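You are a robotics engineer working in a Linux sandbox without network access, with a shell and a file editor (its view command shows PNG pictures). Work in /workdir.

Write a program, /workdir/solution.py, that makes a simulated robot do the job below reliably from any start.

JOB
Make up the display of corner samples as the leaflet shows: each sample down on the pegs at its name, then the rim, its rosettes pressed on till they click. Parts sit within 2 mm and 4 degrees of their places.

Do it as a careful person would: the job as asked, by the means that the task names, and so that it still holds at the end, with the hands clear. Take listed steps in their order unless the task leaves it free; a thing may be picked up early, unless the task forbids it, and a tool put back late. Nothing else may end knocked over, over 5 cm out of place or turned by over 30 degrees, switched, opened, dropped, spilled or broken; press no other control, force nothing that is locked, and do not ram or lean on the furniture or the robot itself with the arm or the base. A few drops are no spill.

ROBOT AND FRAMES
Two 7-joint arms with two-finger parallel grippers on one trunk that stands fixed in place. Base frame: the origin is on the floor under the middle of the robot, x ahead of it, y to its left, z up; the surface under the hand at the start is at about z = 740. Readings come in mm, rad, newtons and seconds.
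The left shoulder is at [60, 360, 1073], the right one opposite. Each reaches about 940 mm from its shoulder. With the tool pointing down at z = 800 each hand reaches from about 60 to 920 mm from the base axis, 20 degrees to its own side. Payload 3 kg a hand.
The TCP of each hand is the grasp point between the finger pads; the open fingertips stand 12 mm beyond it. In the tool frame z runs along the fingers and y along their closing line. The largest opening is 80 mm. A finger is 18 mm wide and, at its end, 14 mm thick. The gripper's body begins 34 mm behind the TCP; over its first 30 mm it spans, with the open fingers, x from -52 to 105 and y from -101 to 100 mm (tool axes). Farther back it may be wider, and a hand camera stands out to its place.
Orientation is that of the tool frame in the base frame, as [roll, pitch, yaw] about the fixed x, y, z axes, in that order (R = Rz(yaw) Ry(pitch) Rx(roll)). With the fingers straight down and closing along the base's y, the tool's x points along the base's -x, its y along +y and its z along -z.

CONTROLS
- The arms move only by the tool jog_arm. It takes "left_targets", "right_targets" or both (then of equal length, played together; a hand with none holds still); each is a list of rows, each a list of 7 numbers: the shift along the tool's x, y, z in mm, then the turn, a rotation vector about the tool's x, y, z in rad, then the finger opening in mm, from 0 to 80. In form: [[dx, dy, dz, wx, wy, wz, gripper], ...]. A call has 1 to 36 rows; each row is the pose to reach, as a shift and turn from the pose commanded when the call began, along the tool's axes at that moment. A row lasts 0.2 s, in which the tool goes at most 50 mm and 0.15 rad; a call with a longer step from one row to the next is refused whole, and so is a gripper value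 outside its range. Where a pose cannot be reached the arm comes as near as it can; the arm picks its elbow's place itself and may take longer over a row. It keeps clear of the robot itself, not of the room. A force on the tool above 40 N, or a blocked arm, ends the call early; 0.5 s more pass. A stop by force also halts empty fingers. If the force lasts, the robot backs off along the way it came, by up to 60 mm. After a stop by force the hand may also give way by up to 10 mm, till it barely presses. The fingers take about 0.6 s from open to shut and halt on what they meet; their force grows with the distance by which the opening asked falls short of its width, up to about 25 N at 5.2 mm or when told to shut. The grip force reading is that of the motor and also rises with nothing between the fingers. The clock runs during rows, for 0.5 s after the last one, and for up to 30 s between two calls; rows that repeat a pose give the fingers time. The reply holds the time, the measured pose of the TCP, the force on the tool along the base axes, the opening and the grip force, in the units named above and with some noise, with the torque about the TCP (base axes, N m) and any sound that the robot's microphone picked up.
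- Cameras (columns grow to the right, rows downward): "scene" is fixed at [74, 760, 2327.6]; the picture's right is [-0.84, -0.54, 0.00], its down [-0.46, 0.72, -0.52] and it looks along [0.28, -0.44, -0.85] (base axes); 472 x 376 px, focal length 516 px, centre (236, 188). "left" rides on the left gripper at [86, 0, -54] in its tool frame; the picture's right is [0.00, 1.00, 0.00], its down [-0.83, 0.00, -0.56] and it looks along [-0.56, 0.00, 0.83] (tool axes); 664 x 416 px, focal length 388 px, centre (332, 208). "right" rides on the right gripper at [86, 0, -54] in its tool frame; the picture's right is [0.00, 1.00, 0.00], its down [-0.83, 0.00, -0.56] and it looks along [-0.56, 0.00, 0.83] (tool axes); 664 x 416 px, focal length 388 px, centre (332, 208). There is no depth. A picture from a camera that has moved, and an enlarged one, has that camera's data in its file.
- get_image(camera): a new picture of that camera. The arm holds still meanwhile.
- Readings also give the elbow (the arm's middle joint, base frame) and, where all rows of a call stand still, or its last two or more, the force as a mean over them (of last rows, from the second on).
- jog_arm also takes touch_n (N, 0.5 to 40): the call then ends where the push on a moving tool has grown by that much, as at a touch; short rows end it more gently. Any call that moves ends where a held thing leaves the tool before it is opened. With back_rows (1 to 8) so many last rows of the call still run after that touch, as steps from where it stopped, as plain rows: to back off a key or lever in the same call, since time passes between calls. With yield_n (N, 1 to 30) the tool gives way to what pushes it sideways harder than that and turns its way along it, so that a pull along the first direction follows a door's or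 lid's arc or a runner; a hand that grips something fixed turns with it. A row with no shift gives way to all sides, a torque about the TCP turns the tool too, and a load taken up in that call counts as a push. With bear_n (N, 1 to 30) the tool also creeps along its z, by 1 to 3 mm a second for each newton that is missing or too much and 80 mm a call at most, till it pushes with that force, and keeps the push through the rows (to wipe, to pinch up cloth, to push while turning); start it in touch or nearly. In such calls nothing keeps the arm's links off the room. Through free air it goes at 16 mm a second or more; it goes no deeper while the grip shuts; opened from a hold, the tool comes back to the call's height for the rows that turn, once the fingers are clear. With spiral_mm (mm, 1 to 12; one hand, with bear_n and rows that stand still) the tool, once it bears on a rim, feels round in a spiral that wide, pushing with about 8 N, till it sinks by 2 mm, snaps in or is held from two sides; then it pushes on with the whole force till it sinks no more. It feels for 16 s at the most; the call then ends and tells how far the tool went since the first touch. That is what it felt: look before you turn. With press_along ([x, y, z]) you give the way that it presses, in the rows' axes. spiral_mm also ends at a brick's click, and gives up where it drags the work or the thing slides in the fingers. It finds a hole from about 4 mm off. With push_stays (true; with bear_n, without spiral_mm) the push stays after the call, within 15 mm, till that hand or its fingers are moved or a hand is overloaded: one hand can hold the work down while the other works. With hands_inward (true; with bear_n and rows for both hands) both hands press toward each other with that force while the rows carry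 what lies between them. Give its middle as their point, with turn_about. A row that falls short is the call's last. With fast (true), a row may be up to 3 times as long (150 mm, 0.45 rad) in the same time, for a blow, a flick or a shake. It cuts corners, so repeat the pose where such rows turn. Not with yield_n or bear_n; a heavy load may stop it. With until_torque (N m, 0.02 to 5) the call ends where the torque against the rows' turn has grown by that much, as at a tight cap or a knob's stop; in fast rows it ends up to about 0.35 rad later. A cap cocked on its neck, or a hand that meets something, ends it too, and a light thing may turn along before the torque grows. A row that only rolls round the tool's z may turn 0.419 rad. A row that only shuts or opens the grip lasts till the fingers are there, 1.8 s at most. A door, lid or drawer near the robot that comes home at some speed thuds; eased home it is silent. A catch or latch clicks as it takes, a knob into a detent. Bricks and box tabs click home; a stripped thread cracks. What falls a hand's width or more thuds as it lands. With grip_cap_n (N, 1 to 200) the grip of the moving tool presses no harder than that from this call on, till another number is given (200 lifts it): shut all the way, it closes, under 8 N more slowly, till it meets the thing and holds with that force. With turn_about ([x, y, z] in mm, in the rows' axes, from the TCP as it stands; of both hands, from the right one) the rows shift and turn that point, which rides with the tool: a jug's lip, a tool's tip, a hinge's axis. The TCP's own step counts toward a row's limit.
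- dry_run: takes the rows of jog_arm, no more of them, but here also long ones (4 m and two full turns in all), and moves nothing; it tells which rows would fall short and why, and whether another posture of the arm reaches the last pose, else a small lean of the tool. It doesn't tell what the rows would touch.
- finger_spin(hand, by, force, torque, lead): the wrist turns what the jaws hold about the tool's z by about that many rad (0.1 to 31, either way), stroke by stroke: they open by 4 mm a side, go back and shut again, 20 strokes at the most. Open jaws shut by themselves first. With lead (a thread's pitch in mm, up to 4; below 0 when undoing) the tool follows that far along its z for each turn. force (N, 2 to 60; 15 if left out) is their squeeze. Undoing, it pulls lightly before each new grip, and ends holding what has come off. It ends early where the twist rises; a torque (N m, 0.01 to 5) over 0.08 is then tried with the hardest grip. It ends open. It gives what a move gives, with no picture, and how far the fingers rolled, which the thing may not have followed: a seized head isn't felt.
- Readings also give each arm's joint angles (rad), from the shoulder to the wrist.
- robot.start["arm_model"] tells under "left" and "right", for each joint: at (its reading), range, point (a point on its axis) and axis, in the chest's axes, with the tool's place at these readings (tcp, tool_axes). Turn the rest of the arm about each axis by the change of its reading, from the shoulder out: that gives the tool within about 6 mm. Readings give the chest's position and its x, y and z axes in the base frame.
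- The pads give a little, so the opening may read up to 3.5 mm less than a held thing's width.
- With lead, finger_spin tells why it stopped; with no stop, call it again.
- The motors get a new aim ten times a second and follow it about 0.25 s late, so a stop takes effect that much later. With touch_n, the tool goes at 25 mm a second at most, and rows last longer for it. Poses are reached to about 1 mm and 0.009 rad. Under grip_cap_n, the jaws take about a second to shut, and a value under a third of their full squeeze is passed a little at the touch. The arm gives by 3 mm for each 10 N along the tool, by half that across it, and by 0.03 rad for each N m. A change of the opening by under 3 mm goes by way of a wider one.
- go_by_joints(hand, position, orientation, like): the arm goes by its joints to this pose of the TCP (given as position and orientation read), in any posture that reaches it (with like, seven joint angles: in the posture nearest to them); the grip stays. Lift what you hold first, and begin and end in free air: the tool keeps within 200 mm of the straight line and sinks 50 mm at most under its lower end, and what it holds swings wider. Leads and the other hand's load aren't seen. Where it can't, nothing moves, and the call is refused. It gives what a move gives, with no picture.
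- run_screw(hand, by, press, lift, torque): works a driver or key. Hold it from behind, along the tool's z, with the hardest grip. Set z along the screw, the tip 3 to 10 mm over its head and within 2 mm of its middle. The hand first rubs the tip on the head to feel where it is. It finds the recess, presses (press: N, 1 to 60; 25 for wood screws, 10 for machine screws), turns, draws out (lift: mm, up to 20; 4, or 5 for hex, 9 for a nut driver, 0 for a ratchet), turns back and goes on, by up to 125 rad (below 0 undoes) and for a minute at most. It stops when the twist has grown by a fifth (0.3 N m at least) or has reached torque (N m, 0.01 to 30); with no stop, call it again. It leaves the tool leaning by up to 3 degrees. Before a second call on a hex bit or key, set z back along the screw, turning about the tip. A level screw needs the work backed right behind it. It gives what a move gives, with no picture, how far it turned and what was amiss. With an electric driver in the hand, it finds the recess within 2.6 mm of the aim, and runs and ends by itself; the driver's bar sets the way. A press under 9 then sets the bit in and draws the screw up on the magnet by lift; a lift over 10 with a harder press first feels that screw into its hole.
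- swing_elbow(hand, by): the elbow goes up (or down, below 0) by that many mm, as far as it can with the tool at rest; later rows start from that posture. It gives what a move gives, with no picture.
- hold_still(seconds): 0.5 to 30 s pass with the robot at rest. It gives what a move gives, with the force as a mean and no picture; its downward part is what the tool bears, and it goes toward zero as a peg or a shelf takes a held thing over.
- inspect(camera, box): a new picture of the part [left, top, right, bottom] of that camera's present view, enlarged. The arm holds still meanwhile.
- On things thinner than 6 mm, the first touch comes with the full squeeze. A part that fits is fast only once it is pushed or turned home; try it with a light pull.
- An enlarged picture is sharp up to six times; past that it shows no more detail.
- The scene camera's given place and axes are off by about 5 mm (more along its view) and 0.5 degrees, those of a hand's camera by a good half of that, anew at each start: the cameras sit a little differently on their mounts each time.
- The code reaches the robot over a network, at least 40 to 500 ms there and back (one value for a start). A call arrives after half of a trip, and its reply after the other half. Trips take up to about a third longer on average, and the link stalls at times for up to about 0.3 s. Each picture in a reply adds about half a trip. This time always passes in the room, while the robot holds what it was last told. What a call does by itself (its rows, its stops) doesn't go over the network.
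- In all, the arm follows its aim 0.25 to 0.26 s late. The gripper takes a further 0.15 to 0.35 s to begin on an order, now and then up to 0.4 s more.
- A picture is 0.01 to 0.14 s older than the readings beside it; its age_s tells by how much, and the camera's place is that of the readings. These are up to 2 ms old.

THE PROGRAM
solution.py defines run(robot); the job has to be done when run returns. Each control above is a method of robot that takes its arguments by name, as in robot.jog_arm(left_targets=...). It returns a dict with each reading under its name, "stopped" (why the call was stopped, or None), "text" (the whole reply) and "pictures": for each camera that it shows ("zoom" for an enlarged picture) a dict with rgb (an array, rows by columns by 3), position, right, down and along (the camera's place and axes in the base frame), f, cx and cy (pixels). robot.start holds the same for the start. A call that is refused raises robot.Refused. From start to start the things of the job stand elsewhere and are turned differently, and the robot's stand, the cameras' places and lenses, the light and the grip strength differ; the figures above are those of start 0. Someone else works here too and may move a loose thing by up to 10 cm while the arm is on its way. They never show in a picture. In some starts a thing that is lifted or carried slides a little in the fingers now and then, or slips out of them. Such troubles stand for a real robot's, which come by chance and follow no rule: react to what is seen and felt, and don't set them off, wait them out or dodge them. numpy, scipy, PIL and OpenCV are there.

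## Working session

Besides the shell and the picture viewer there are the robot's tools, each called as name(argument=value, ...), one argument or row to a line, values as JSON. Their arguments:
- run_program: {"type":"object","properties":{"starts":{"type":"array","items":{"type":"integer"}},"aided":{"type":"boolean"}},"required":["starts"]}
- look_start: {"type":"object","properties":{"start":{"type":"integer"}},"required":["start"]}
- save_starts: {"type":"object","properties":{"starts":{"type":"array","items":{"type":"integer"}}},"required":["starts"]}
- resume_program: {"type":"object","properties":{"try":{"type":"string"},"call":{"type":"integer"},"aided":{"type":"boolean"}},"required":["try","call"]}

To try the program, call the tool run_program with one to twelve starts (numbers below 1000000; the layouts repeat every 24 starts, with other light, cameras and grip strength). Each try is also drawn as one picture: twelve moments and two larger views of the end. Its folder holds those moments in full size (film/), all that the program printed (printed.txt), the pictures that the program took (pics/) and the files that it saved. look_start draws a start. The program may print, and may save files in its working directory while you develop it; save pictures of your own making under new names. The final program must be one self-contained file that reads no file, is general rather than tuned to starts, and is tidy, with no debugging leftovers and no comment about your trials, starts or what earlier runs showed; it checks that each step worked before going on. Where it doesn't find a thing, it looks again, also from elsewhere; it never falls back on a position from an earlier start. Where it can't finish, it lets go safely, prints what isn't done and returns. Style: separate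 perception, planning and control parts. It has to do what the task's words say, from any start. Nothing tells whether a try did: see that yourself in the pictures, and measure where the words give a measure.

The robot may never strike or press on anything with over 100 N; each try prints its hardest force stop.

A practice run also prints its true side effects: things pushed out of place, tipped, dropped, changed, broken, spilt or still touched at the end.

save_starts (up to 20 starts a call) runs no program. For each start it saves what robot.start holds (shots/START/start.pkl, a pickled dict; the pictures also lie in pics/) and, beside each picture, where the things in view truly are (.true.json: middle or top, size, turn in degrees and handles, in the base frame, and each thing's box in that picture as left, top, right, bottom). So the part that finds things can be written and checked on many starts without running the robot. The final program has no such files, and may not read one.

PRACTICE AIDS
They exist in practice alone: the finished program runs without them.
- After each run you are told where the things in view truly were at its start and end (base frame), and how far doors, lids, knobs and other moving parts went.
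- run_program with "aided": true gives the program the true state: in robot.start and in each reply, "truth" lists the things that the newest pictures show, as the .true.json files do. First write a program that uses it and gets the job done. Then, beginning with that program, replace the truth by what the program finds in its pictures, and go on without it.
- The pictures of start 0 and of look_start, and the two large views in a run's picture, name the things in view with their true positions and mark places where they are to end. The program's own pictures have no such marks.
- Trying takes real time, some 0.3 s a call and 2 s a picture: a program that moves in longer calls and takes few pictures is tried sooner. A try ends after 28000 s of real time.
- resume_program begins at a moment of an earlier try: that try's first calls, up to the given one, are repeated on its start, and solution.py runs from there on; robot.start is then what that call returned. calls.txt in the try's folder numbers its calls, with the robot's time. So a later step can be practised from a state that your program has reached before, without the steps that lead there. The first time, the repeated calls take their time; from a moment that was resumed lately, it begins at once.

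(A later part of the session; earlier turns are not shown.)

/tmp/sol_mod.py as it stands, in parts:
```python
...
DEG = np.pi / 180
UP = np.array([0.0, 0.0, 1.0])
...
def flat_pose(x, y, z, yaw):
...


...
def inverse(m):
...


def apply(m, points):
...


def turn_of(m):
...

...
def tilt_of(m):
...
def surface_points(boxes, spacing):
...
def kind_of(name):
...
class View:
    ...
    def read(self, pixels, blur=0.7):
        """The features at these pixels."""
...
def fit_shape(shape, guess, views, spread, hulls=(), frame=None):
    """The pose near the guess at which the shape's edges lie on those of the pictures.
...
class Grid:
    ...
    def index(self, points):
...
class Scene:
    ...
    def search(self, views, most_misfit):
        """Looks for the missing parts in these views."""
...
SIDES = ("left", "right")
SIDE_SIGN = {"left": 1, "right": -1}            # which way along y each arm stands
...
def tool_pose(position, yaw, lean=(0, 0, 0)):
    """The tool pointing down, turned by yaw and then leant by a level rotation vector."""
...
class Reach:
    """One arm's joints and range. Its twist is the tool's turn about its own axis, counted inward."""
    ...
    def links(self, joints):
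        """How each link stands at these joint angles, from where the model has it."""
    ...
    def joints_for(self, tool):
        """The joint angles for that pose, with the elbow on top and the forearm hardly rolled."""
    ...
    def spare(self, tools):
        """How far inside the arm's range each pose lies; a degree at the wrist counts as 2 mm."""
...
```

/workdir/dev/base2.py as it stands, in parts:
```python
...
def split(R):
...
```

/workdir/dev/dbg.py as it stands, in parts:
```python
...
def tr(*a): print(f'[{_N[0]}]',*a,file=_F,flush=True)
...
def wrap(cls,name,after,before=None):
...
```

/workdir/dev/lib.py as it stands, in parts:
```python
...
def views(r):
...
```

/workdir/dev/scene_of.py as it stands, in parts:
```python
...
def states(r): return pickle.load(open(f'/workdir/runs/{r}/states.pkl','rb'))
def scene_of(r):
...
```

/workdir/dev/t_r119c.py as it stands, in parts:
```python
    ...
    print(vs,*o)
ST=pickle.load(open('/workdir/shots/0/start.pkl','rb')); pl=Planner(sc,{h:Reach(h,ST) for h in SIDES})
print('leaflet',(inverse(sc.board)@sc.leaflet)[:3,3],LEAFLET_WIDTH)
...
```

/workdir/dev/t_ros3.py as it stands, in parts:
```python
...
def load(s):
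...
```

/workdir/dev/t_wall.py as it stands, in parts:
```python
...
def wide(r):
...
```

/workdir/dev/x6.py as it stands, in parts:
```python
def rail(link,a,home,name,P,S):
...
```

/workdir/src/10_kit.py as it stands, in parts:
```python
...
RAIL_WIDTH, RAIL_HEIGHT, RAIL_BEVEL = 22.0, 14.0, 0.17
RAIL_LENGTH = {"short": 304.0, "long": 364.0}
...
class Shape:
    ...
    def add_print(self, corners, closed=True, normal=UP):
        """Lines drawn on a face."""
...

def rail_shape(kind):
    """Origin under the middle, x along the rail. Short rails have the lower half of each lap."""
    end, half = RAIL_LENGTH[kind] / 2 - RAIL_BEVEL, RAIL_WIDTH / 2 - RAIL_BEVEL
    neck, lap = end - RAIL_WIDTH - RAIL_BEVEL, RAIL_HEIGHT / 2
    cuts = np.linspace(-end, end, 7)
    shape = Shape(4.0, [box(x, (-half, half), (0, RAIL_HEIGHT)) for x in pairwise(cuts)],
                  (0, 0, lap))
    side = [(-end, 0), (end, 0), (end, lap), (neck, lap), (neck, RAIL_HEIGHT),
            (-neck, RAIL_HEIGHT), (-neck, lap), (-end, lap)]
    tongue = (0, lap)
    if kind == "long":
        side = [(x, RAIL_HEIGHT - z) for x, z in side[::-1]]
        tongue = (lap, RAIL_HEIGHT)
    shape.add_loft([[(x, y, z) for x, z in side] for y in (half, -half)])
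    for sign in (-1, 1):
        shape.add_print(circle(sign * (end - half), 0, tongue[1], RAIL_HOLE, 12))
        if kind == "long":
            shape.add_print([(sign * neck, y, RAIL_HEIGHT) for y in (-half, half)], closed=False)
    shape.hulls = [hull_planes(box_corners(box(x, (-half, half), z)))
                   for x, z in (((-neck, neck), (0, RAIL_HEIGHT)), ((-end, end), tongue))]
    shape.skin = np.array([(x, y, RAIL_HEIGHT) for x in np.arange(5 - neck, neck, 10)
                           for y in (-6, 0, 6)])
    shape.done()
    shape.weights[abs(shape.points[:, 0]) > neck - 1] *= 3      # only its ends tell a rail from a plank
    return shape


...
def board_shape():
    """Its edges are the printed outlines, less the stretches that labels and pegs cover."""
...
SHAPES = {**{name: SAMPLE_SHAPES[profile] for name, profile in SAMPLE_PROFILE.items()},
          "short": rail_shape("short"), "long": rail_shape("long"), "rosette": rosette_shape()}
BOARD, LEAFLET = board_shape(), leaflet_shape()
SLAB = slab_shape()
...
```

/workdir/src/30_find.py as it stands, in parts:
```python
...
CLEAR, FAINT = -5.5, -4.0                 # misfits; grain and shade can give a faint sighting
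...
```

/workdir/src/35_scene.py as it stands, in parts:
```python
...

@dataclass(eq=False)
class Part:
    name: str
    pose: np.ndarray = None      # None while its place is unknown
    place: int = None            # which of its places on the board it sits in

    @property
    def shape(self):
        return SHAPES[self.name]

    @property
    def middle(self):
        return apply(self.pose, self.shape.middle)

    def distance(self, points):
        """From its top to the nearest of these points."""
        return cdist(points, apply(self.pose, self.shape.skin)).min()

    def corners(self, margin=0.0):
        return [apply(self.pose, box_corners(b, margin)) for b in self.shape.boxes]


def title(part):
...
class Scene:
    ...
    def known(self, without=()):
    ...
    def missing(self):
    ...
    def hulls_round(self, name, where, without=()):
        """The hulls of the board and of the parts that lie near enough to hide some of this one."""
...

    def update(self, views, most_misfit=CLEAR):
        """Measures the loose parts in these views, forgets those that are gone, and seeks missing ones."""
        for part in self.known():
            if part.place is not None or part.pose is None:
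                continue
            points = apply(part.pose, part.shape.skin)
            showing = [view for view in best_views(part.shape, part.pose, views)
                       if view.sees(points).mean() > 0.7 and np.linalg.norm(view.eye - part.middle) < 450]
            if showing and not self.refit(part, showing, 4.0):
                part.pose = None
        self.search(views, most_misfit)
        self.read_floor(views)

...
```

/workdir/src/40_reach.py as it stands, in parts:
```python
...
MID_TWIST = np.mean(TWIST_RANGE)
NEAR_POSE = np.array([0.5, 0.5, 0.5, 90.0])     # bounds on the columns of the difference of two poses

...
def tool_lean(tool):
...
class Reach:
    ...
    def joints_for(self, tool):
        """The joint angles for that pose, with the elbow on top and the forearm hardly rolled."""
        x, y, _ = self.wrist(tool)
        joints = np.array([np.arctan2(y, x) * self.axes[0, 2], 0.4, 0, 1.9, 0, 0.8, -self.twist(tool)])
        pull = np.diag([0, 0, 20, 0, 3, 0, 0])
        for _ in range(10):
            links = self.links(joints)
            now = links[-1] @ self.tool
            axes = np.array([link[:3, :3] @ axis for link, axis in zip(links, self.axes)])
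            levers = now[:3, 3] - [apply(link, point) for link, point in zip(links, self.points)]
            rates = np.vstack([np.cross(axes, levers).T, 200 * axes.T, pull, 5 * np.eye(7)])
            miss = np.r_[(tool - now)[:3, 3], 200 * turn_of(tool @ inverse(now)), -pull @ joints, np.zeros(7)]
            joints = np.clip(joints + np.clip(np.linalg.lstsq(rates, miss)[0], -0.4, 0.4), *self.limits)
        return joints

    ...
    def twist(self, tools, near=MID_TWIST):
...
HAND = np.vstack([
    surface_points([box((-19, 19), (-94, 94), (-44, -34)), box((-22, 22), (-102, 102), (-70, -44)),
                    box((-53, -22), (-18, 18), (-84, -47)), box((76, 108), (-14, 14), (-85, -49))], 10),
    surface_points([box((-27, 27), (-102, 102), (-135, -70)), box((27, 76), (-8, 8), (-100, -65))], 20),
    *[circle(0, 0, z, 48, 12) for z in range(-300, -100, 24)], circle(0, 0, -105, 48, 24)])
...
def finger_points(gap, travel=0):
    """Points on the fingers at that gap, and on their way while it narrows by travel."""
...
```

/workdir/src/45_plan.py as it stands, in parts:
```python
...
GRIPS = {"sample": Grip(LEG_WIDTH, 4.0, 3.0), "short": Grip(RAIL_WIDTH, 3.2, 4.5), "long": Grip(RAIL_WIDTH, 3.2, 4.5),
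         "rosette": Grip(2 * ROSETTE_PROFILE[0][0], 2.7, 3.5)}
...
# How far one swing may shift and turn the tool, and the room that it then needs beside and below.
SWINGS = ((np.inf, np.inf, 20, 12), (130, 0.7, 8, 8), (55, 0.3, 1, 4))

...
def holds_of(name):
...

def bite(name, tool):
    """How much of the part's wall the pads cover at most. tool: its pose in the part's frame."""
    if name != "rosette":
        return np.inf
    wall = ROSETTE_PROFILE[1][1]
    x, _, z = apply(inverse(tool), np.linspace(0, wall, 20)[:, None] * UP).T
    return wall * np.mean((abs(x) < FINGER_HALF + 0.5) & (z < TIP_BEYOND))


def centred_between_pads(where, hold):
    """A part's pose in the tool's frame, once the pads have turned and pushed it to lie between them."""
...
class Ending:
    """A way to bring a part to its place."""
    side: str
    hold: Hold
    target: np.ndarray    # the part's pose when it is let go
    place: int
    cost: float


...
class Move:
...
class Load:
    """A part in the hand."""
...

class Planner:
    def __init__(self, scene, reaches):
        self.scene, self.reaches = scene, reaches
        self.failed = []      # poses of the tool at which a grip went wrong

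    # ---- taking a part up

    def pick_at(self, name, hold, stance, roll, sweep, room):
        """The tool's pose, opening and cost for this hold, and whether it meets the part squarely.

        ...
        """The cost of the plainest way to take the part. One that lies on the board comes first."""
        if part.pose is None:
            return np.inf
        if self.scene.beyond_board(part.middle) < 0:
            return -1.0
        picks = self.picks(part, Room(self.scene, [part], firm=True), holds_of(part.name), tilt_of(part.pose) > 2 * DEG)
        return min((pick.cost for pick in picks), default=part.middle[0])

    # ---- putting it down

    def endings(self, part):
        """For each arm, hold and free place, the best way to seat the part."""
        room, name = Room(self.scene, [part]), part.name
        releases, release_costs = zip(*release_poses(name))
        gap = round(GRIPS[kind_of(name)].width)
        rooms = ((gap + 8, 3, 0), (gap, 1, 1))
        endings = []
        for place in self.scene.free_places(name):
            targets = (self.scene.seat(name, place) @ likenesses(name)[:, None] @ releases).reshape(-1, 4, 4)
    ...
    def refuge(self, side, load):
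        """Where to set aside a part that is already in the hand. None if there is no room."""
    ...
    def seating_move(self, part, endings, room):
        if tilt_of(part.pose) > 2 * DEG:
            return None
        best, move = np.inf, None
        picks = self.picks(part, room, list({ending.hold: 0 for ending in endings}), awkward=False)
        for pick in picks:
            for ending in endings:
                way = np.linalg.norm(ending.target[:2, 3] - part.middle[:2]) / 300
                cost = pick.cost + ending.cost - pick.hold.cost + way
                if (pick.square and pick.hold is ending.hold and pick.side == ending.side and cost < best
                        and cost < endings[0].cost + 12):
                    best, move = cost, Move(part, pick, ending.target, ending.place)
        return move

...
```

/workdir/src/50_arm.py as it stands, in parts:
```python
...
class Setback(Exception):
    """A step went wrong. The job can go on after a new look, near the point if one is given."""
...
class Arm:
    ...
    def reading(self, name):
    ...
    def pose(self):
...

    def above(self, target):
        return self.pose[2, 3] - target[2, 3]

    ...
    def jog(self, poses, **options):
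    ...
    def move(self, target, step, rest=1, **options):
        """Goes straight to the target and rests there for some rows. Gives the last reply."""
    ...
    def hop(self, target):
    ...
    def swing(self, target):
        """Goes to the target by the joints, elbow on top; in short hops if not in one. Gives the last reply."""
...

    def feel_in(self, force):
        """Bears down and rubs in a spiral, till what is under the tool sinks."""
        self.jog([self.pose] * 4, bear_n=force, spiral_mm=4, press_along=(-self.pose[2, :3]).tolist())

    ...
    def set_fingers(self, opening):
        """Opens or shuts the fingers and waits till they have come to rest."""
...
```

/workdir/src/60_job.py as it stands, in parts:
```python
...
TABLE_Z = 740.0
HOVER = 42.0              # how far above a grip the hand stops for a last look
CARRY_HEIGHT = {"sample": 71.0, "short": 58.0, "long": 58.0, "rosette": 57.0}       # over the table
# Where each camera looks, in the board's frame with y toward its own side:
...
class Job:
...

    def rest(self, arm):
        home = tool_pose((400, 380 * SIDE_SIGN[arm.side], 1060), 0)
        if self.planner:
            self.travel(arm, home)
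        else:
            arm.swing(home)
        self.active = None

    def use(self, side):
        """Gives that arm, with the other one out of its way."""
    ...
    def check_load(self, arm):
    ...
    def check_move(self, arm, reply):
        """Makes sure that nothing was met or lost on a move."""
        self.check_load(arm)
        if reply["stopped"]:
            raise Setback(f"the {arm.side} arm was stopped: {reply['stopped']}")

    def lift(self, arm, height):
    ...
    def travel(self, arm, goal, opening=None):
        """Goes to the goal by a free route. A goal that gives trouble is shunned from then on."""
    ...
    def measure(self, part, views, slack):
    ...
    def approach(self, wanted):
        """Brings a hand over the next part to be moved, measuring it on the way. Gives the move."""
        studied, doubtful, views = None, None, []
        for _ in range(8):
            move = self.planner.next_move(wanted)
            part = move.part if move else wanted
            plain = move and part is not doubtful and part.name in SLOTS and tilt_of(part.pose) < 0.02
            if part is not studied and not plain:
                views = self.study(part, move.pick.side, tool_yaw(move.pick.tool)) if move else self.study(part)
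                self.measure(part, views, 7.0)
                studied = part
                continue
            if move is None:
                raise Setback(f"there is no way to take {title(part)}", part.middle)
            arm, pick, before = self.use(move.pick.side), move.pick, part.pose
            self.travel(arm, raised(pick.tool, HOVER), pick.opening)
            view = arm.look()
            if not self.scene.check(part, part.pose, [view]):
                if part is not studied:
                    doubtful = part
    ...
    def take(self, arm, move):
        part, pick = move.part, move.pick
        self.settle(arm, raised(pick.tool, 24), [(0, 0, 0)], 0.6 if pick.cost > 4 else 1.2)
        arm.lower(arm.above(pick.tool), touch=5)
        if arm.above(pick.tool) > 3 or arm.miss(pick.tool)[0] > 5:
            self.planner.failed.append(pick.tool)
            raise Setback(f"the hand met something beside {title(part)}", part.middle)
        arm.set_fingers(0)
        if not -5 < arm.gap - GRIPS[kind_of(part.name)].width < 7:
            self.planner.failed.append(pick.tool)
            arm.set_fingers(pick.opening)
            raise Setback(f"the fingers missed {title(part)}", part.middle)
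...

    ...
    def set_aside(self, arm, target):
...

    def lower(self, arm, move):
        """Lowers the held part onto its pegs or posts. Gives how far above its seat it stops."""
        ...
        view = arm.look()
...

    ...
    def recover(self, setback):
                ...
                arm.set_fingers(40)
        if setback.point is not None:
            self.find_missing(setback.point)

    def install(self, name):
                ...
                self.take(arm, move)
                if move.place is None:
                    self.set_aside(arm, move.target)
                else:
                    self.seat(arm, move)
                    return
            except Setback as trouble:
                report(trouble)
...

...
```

```bash
cd /workdir; cat > dev/t_surv2.py <<'E'
from scene_of import *
for r in sys.argv[1:]:
    t0=time.time(); sc=scene_of(r); st=states(r); old=st[min(st)]['parts']
    bad=[(n,apply(w,SHAPES[n].middle).round().tolist(),round(tilt_of(w)/DEG)) for n,w,_ in old if w is not None and not any(p.name==n and p.pose is not None and np.linalg.norm(p.middle-apply(w,p.shape.middle))<4 for p in sc.parts)]
    new=[(p.name,p.middle.round().tolist(),round(tilt_of(p.pose)/DEG)) for p in sc.known() if not any(p.name==n and w is not None and np.linalg.norm(p.middle-apply(w,p.shape.middle))<4 for n,w,_ in old)]
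    x=int(sc.board[0,3]-sc.grid.low[0]); t=sc.fixed[x]>=sc.TALL; y=sc.grid.low[1]+np.arange(len(t))-sc.board[1,3]
    print(r,round(time.time()-t0),'wall',int(y[t&(y<0)].max()) if (t&(y<0)).any() else None,(t&(y>0)).any(),'miss',[p.name for p in sc.missing()],'was',[n for n,w,_ in old if w is None],'old',bad,'new',new,flush=True)
E
(dev/py t_surv2.py $(ls runs | grep "^040_\|^041_" | head -9) 046_start122 > /tmp/s1.txt 2>&1 &) ; sleep 3; (dev/py t_surv2.py $(ls runs | grep "^040_\|^041_" | tail -n +10 | head -9) 048_start117 > /tmp/s2.txt 2>&1 &); sleep 5
python3 - <<'E'
def rep(a,b):
    global s
    assert s.count(a)==1,a
    s=s.replace(a,b)
p='src/10_kit.py'; s=open(p).read()
rep('''def rail_shape(kind):
''','''def rail_shape(kind, overturned=False):
''')
rep('''    if kind == "long":
        side = [''','''    if on_top:
        side = [''')
rep('''    tongue = (0, lap)
''','''    tongue, on_top = (0, lap), (kind == "long") != overturned
''')
rep('''        if kind == "long":
            shape.add_print([(sign * neck''','''        if on_top:
            shape.add_print([(sign * neck''')
rep('''BOARD, LEAFLET = board_shape()''','''OVERTURNED = {kind: rail_shape(kind, overturned=True) for kind in RAIL_LENGTH}
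BOARD, LEAFLET = board_shape()''')
open(p,'w').write(s)

p='src/35_scene.py'; s=open(p).read()
rep('''    place: int = None            # which of its places on the board it sits in
''','''    place: int = None            # which of its places on the board it sits in
    overturned: bool = False     # a rail may fall on its back; its pose is then that of its outline
''')
rep('''    def update(self, views, most_misfit=CLEAR):''','''    def is_overturned(self, part, views):
        """Whether these views of its ends show a rail lying on its back."""
        if part.name not in OVERTURNED:
            return False
        hulls = self.hulls_round(part.name, part.pose, [part])
        upright, overturned = (fit_shape(shape, part.pose, views, [4, 4, 1, 0, 0, 0.01], hulls).quality
                               for shape in (part.shape, OVERTURNED[part.name]))
        return overturned > upright + 0.05

    def update(self, views, most_misfit=CLEAR):''')
open(p,'w').write(s)

p='src/45_plan.py'; s=open(p).read()
rep('''class Planner:
''','''def counter_hold(load):
    """How a second hand, facing the first, can take hold of a rail."""
    taken = load.hold.spot[0, 3]
    return min((hold for hold in holds_of(load.part.name) if abs(hold.spot[0, 3] - taken) > 60),
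               key=lambda hold: hold.cost)


def handover_pose(side, tool, roll):
    """Where a hand holds a rail between the two arms, rolled about it toward the other hand.

    tool: its pose in the rail's frame.
    """
    return pose(HANDOVER_SPOT, (-SIDE_SIGN[side] * roll, 0, 0)) @ pose(-RAIL_HEIGHT / 2 * UP) @ tool


class Planner:
''')
rep('''SWINGS = ((np.inf''','''SWINGS = ((np.inf''')
rep('''

@dataclass(eq=False)
class Hold:''','''
HANDOVER_SPOT = (480.0, 0.0, 935.0)       # in free air between the two arms


@dataclass(eq=False)
class Hold:''')
open(p,'w').write(s)

p='src/50_arm.py'; s=open(p).read()
rep('''    def feel_in(self, force):''','''    def advance(self, distance, **options):
        """Goes that far along the fingers, or back if it is below zero."""
        steps = np.r_[np.linspace(0, distance, 9)[1:], distance]
        return self.jog([self.pose @ pose((0, 0, step)) for step in steps], **options)

    def feel_in(self, force):''')
open(p,'w').write(s)

p='src/60_job.py'; s=open(p).read()
rep('''    def rest(self, arm):
        home = tool_pose((400, 380 * SIDE_SIGN[arm.side], 1060), 0)
        if self.planner:
            self.travel(arm, home)
        else:
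            arm.swing(home)
''','''    def rest(self, arm):
        if self.planner:
            self.travel(arm, HOME[arm.side])
        else:
            arm.swing(HOME[arm.side])
''')
rep('''HOVER = 42.0 ''','''HOME = {side: tool_pose((400, 380 * sign, 1060), 0) for side, sign in SIDE_SIGN.items()}
HOVER = 42.0 ''')
rep('''                self.measure(part, views, 7.0)
                studied = part
''','''                self.measure(part, views, 7.0)
                studied, part.overturned = part, self.scene.is_overturned(part, views)
''')
rep('''    # ---- putting it down

''','''    def hand_over(self, giver, taker):
        """Passes a rail from one hand to the other, the two facing each other."""
        part, hold = giver.load.part, counter_hold(giver.load)
        self.check_move(giver, giver.hop(handover_pose(giver.side, inverse(giver.load.where), np.pi / 2)))
        tool = handover_pose(taker.side, hold.tool, np.pi / 2)
        taker.set_fingers(60)
        self.check_move(taker, taker.hop(tool @ pose((0, 0, -60))))
        self.check_move(taker, taker.advance(60, touch_n=8))
        taker.set_fingers(0)
        if not -5 < taker.gap - RAIL_WIDTH < 7:
            raise Setback(f"the {taker.side} hand missed {title(part)}")
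        giver.load, taker.load = None, Load(part, hold, inverse(hold.tool), inverse(hold.tool))

    def turn_over(self, giver):
        """Brings the held rail right side up by way of the other hand, which then sets it aside."""
        taker = next(arm for arm in self.arms.values() if arm is not giver)
        self.travel(giver, handover_pose(giver.side, inverse(giver.load.where), 0))
        try:
            self.hand_over(giver, taker)
        finally:
            free, laden = (giver, taker) if taker.load else (taker, giver)
            self.active = laden.side
            free.set_fingers(60)
            free.advance(-60)
            free.hop(HOME[free.side])
            laden.hop(pose(HANDOVER_SPOT, (SIDE_SIGN[laden.side] * np.pi / 2, 0, 0))
                      @ pose(np.negative(HANDOVER_SPOT)) @ laden.pose)
        self.put_away(taker)

    # ---- putting it down

''')
rep('''    def lower(self, arm, move):''','''    def put_away(self, arm):
        """Sets aside whatever the hand still holds."""
        self.check_load(arm)
        if arm.load:
            arm.load.part.pose = arm.pose @ arm.load.where
            target = self.planner.refuge(arm.side, arm.load)
            if target is None:
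                raise Setback(f"there is no room to put {title(arm.load.part)} down")
            self.set_aside(arm, target)

    def lower(self, arm, move):''')
old=s[s.index("            self.check_load(arm)\n            if arm.load:\n                arm.load.part.pose = arm.pose @ arm.load.where\n                target = self.planner.refuge"):s.index("        if setback.point is not None:\n            self.find_missing")]
rep(old,'''            self.put_away(arm)
            if arm.opening < 20:
                arm.set_fingers(40)
''')
rep('''                    self.set_aside(arm, move.target)
                else:
''','''                    self.set_aside(arm, move.target)
                elif part.overturned:
                    self.turn_over(arm)
                else:
''')
open(p,'w').write(s)
E
cat > dev/t_ho.py <<'E'
from lib import *
ST=pickle.load(open('/workdir/shots/0/start.pkl','rb')); R={h:Reach(h,ST) for h in SIDES}; print(R['right'].limits)
for h in SIDES:
  for along,lean in ((0,0),(66,0),(-66,0),(0,-26),(116,26),(-116,26),(0,51),(66,51)):
    line=''
    for roll in (0,np.pi/2):
        t=handover_pose(h,pose((along,0,0))@tool_pose((0,0,14.7),0,(0,lean*DEG,0)),roll); q=R[h].joints_for(t); f=R[h].links(q)[-1]@R[h].tool
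        line+=f' {q} e{np.linalg.norm((f-t)[:3,3]):.0f},{np.linalg.norm(turn_of(inverse(f)@t)):.2f}'+(f' sp{R[h].spare(t):.0f}' if not roll else '')
    if h=='right' or lean==0: print(h[0],along,lean,line.replace('  ',' '))
E
dev/py t_ho.py
```

```text
[[-2.86 -1.73 -2.86  0.1  -2.86 -0.58 -3.65]
 [ 2.86  1.73  2.86  3.04  2.86  3.12  2.08]]
l 0 0  [ 0.71 0.18 -0.  2.19 -0.  0.77 0.71] e0,0.00 sp100 [ 0.11 0.72 0.04 2.43 -1.3 -0.58 1.57] e223,0.98
l 66 0  [ 0.64 0.32 -0.  1.99 -0.  0.83 0.64] e0,0.00 sp100 [ 0.06 0.85 0.06 2.17 -1.53 -0.58 1.88] e237,0.95
l -66 0  [ 0.79 0.06 -0.  2.36 -0.  0.72 0.79] e0,0.00 sp100 [-0.14 0.42 0.06 2.65 -1.6 -0.58 1.79] e215,0.99
r 0 0  [0.71 0.18 0.  2.19 0.  0.77 0.71] e0,0.00 sp100 [ 0.11 0.72 0.04 2.44 -1.29 -0.58 1.56] e222,0.98
r 66 0  [0.64 0.32 0.  1.99 0.  0.83 0.64] e0,0.00 sp100 [ 0.06 0.85 0.06 2.17 -1.53 -0.58 1.88] e237,0.95
r -66 0  [0.79 0.06 0.  2.36 0.  0.72 0.79] e0,0.00 sp100 [-0.16 0.4  0.07 2.66 -1.6 -0.58 1.81] e218,1.00
r 0 -26  [ 0.72 0.12 -0.  2.37 -0.79 0.41 1.41] e0,0.00 sp17 [ 0.03 0.53 0.07 2.76 -1.07 -0.58 1.62] e241,1.05
r 116 26  [0.52 0.68 0.  1.37 0.22 1.49 0.46] e0,0.00 sp72 [ 0.23 0.78 0.02 1.66 1.4  1.7 -0.87] e0,0.00
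r -116 26  [0.76 0.13 0.  2.23 0.34 1.15 0.56] e0,0.00 sp66 [ 0.39 0.33 0.01 2.44 1.51 1.59 -1.2 ] e0,0.00
r 0 51  [0.54 0.64 0.  1.52 0.42 1.78 0.46] e0,0.00 sp60 [ 0.31 0.73 0.01 1.73 1.11 1.91 -0.97] e0,0.00
r 66 51  [0.49 0.86 0.01 1.13 0.4 1.95 0.48] e0,0.00 sp41 [ 0.27 0.9  0.01 1.42 1.12 1.99 -0.85] e0,0.00
```

```bash
cd /workdir; python3 - <<'E'
def rep(a,b):
    global s
    assert s.count(a)==1,a
    s=s.replace(a,b)
p='src/40_reach.py'; s=open(p).read()
rep('''        joints = np.array([np.arctan2(y, x) * self.axes[0, 2], 0.4, 0, 1.9, 0, 0.8, -self.twist(tool)])
''','''        inward = -SIDE_SIGN[self.side] * tool[1, 2] > 0.55 and abs(tool[2, 2]) < 0.3
        wrist = INWARD_WRIST if inward else (0, 0.8, -self.twist(tool))
        joints = np.array([np.arctan2(y, x) * self.axes[0, 2], 0.4, 0, 1.9, *wrist])
''')
rep('''with the elbow on top and the forearm hardly rolled."""''','''with the elbow on top and the forearm rolled no more than need be."""''')
rep('''NEAR_POSE =''','''INWARD_WRIST = (1.5, 1.6, -1.1)                 # its angles with the fingers level, toward the other arm
NEAR_POSE =''')
open(p,'w').write(s)
E
cat > dev/t_ho.py <<'E'
from lib import *
ST=pickle.load(open('/workdir/shots/0/start.pkl','rb')); R={h:Reach(h,ST) for h in SIDES}
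rail=surface_points(SHAPES['long'].boxes,10); body=np.vstack([HAND,finger_points(60)])
for h in SIDES:
  for along,lean in ((0,0),(66,0),(-66,0),(0,-26),(66,-26),(-66,-10),(116,26),(-116,26),(0,51),(66,51)):
    tl=pose((along,0,0))@tool_pose((0,0,14.7),0,(0,lean*DEG,0)); t0,t=(handover_pose(h,tl,roll) for roll in (0,np.pi/2))
    q0,q,qb,qh=map(R[h].joints_for,(t0,t,t@pose((0,0,-60)),HOME[h])); f=R[h].links(q)[-1]@R[h].tool
    P=np.vstack([apply(w@inverse(tl),rail) for w in R[h].swing(q0,q)]); B=np.vstack([apply(w,body) for w in R[h].swing(q0,q)]); Hh=np.vstack([apply(w,body) for w in R[h].swing(qb,qh)])
    s=SIDE_SIGN[h]
    if h=='right' or along==0: print(h[0],along,lean,q,f'e{np.linalg.norm((f-t)[:3,3]):.0f} rail',P.min(0).round(),P.max(0).round(),'hand z',B[:,2].min().round(),'home: y',(s*Hh[:,1]).min().round(),'z',Hh[:,2].min().round())
E
dev/py t_ho.py | sed 's/  */ /g'; cat /tmp/s1.txt /tmp/s2.txt
```

```text
l 0 0 [ 0.35 0.36 0.01 2.38 1.9 1.43 -1.2 ] e0 rail [240. -69. 787.] [662. 73. 982.] hand z 823.0 home: y 56.0 z 833.0
l 0 -26 [ 0.5 0.25 0.01 2.57 2.5 1.3 -1.38] e0 rail [ 232. -103. 707.] [ 662. 99. 1008.] hand z 814.0 home: y 47.0 z 833.0
l 0 51 [ 0.31 0.73 0.01 1.72 1.11 1.91 -0.97] e0 rail [283. -41. 887.] [662. 34. 964.] hand z 833.0 home: y 31.0 z 833.0
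r 0 0 [ 0.35 0.36 0.01 2.38 1.9 1.43 -1.2 ] e0 rail [240. -73. 787.] [662. 69. 982.] hand z 823.0 home: y 56.0 z 833.0
r 66 0 [ 0.3 0.48 0.01 2.18 1.85 1.42 -1.11] e0 rail [251. -79. 824.] [ 662. 52. 1003.] hand z 824.0 home: y 56.0 z 833.0
r -66 0 [ 0.41 0.26 0. 2.56 1.97 1.44 -1.28] e0 rail [227. -68. 744.] [662. 91. 958.] hand z 823.0 home: y 56.0 z 833.0
r 0 -26 [ 0.5 0.25 0.01 2.57 2.5 1.31 -1.38] e0 rail [232. -99. 707.] [ 662. 103. 1008.] hand z 814.0 home: y 47.0 z 833.0
r 66 -26 [ 0.43 0.35 0.01 2.38 2.42 1.26 -1.31] e0 rail [ 250. -111. 764.] [ 662. 69. 1042.] hand z 812.0 home: y 47.0 z 833.0
r -66 -10 [ 0.47 0.21 0. 2.64 2.2 1.4 -1.34] e0 rail [215. -80. 704.] [662. 104. 960.] hand z 819.0 home: y 54.0 z 833.0
r 116 26 [ 0.23 0.78 0.02 1.66 1.4 1.7 -0.87] e0 rail [270. -62. 883.] [662. 37. 991.] hand z 831.0 home: y 47.0 z 833.0
r -116 26 [ 0.39 0.33 0.01 2.44 1.51 1.59 -1.2 ] e0 rail [254. -36. 807.] [662. 81. 947.] hand z 831.0 home: y 47.0 z 833.0
r 0 51 [ 0.31 0.73 0.01 1.73 1.11 1.91 -0.97] e0 rail [283. -34. 887.] [662. 41. 964.] hand z 832.0 home: y 31.0 z 833.0
r 66 51 [ 0.27 0.9 0.01 1.42 1.12 1.99 -0.85] e0 rail [285. -41. 897.] [662. 34. 971.] hand z 833.0 home: y 31.0 z 833.0
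```

```bash
cd /workdir; cp /tmp/src_bak7/40_reach.py src/40_reach.py; cp /tmp/src_bak7/45_plan.py src/45_plan.py; cp /tmp/src_bak7/50_arm.py src/50_arm.py; python3 - <<'E'
def rep(a,b):
    global s
    assert s.count(a)==1,a
    s=s.replace(a,b)
p='src/45_plan.py'; s=open(p).read()
rep('''def bite(name, tool):''','''def handover_holds(name):
    """The holds of two hands that face each other on a rail: at its middle, and beside that."""
    holds = sorted(holds_of(name), key=lambda hold: hold.cost)
    return holds[0], next(hold for hold in holds if hold.spot[0, 3] > 60)


def bite(name, tool):''')
rep('''    target: np.ndarray
    place: int = None     # None where the part is only set aside
''','''    target: np.ndarray    # None where the part is to be turned over
    place: int = None     # None where the part is only set aside
''')
rep('''        if tilt_of(part.pose) > 2 * DEG:
            return None
        best, move = np.inf, None
''','''        if tilt_of(part.pose) > 2 * DEG:
            return None
        if part.overturned:
            picks = [pick for pick in self.picks(part, room, handover_holds(part.name)[:1], awkward=False) if pick.square]
            return Move(part, min(picks, key=lambda pick: pick.cost), None) if picks else None
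        best, move = np.inf, None
'''.replace('''            picks = [pick for pick in self.picks(part, room, handover_holds(part.name)[:1], awkward=False) if pick.square]
            return Move(part, min(picks, key=lambda pick: pick.cost), None) if picks else None
''','''            picks = self.picks(part, room, handover_holds(part.name)[:1], awkward=False)
            pick = min((pick for pick in picks if pick.square), key=lambda pick: pick.cost, default=None)
            return pick and Move(part, pick, None)
'''))
open(p,'w').write(s)

p='src/50_arm.py'; s=open(p).read()
rep('''    def feel_in(self, force):''','''    def slide(self, target, **options):
        """Goes straight to a pose that is turned just as the tool is, slowly at the end."""
        way = (self.pose - target)[:3, 3]
        return self.jog([pose(share ** 2 * way) @ target for share in np.r_[np.linspace(0.9, 0, 10), 0]], **options)

    def roll_to(self, angle):
        """Rolls the tool about the base's x, till it leans by that angle."""
        start = self.pose
        turns = np.r_[np.linspace(0, 1, 16)[1:], 1] * (angle - tool_lean(start)[0])
        return self.jog([pose(start[:3, 3], (turn, 0, 0)) @ pose(-start[:3, 3]) @ start for turn in turns])

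    def feel_in(self, force):''')
open(p,'w').write(s)

p='src/60_job.py'; s=open(p).read()
old=s[s.index("    def hand_over(self, giver, taker):"):s.index("    # ---- putting it down")]
rep(old,'''    # ---- turning a rail over

    def face(self, arm, point):
        """Brings the hand to the point with its fingers level, pointing toward the other arm."""
        sign = SIDE_SIGN[arm.side]
        self.travel(arm, tool_pose(np.add(point, (0, sign * STAND_OFF, 0)), 0))
        self.check_move(arm, arm.roll_to(-sign * np.pi / 2))
        self.check_move(arm, arm.slide(tool_pose(point, 0, (-sign * np.pi / 2, 0, 0)), touch_n=8))

    def withdraw(self, arm):
        """Takes a hand that faces the other one back to its own side, and sets it upright."""
        if abs(tool_lean(arm.pose)[0]) > 30 * DEG:
            arm.slide(pose((0, SIDE_SIGN[arm.side] * STAND_OFF, 0)) @ arm.pose)
            arm.roll_to(0)

    def turn_over(self, giver):
        """Hands the rail to the other arm, which so has it right side up, and sets it aside."""
        taker = next(arm for arm in self.arms.values() if arm is not giver)
        part, hold = giver.load.part, handover_holds(giver.load.part.name)[1]
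        try:
            self.face(giver, HANDOVER_SPOT)
            rail = giver.pose @ giver.load.where @ pose(RAIL_HEIGHT * UP, (np.pi, 0, 0))
            taker.set_fingers(60)
            self.face(taker, (rail @ hold.tool)[:3, 3])
            taker.set_fingers(0)
            if not taker.grips(part):
                raise Setback(f"the {taker.side} hand missed {title(part)}")
            where = centred_between_pads(inverse(taker.pose) @ rail, hold)
            giver.load, taker.load, part.overturned = None, Load(part, hold, where, where), False
        finally:
            free, laden = (giver, taker) if taker.load else (taker, giver)
            free.set_fingers(60)
            self.withdraw(free)
            self.rest(free)
            self.withdraw(self.use(laden.side))
        self.put_away(taker)

''')
rep('''        if not -5 < arm.gap - GRIPS[kind_of(part.name)].width < 7:
''','''        if not arm.grips(part):
''')
rep('''                if move.place is None:
                    self.set_aside(arm, move.target)
                elif part.overturned:
                    self.turn_over(arm)
''','''                if move.target is None:
                    self.turn_over(arm)
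                elif move.place is None:
                    self.set_aside(arm, move.target)
''')
rep('''CARRY_HEIGHT = {''','''HANDOVER_SPOT, STAND_OFF = (480.0, 0.0, 935.0), 150.0       # in free air between the arms
CARRY_HEIGHT = {''')
open(p,'w').write(s)
p='src/50_arm.py'; s=open(p).read()
rep('''    def above(self, target):''','''    def grips(self, part):
        """Whether the fingers stand as far apart as that part is wide."""
        return -5 < self.gap - GRIPS[kind_of(part.name)].width < 7

    def above(self, target):''')
open(p,'w').write(s)
E
cat >> dev/dbg.py <<'E'
wrap(Scene,'is_overturned',lambda s,r,b,p,v:p.name in RAIL_LENGTH and tr('  overturned',r,FQ))
wrap(Job,'face',lambda s,r,b,a,p:tr('  face',a.side,a.pose[:3,3]-p,a.reading('joint angles'),a.reading('elbow'),a.reading('contact_force')))
E
cat > dev/t_ov.py <<'E'
from lib import *
import re,os
out={'short':[], 'long':[]}
from scene_of import states
for r in sys.argv[1:]:
    T=open(f'/workdir/runs/{r}/trace.txt').read().split('\n'); V=None
    for i,l in enumerate(T):
        m=re.search(r'MOVE (short|long) \w+ \[(.*?)\] y(\S+) t(\S+)',l)
        if not m or float(m[4])>1: continue
        pics=[re.search(r'pics \[(.*)\]',t)[1].split(', ') for t in T[max(i-1,0):i] if 'refit' in t and 'True' in t]
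        if not pics or len(pics[0])<3: continue
        V=V or views(r); vs=[V[int(k)] for k in pics[0][1:]]; w=flat_pose(*map(float,m[2].split()),float(m[3])*DEG)
        a,b=(fit_shape(sh,w,vs,[4,4,1,0,0,.01]).quality for sh in (SHAPES[m[1]],OVERTURNED[m[1]]))
        out[m[1]].append(round(float(b-a),2))
for k in out: print(k,sorted(out[k]))
E
dev/py t_ov.py $(ls runs | grep "^039_\|^040_\|^041_"); cat /tmp/s1.txt /tmp/s2.txt
```

```text
short [-0.2, -0.19, -0.19, -0.18, -0.18, -0.18, -0.18, -0.18, -0.18, -0.18, -0.17, -0.17, -0.17, -0.17, -0.17, -0.17, -0.17, -0.16, -0.16, -0.16, -0.16, -0.15, -0.15, -0.14, -0.14, -0.14, -0.14, -0.14, -0.12, -0.12, -0.12, -0.12, -0.12, -0.11, -0.11, -0.11, -0.11, -0.11, -0.11, -0.1, -0.1, -0.1, -0.1, -0.1, -0.09, -0.09, -0.08, -0.08, -0.08, -0.07, -0.07]
long [-0.2, -0.19, -0.19, -0.19, -0.18, -0.17, -0.16, -0.16, -0.16, -0.16, -0.15, -0.15, -0.15, -0.15, -0.14, -0.14, -0.14, -0.14, -0.14, -0.13, -0.13, -0.13, -0.13, -0.12, -0.12, -0.12, -0.12, -0.12, -0.12, -0.11, -0.11, -0.11, -0.11, -0.11, -0.11, -0.11, -0.1, -0.1, -0.1, -0.1, -0.1, -0.1, -0.07]
040_start26 131 wall -601 False miss [] was [] old [] new []
041_start36 115 wall -602 False miss [] was [] old [] new []
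```

```bash
cd /workdir; cat /tmp/s1.txt /tmp/s2.txt | cut -c1-200; ps aux | grep python | head; ls /tmp/rest*.py; wc -l src/*.py; cat dev/mk.sh
```

```text
040_start26 131 wall -601 False miss [] was [] old [] new []
041_start36 115 wall -602 False miss [] was [] old [] new []
agent    14087  0.0  0.0   4320  2608 ?        S    12:27   0:00 grep python
/tmp/rest.py
/tmp/rest117.py
/tmp/rest119.py
   107 src/00_head.py
   270 src/10_kit.py
   258 src/20_fit.py
   135 src/25_board.py
   242 src/30_find.py
   395 src/35_scene.py
   161 src/40_reach.py
   485 src/45_plan.py
   152 src/50_arm.py
   525 src/60_job.py
  2730 total
#!/bin/bash
cd /workdir; cat src/[0-9]*.py "$@" > solution.py; python3 -m py_compile solution.py
```

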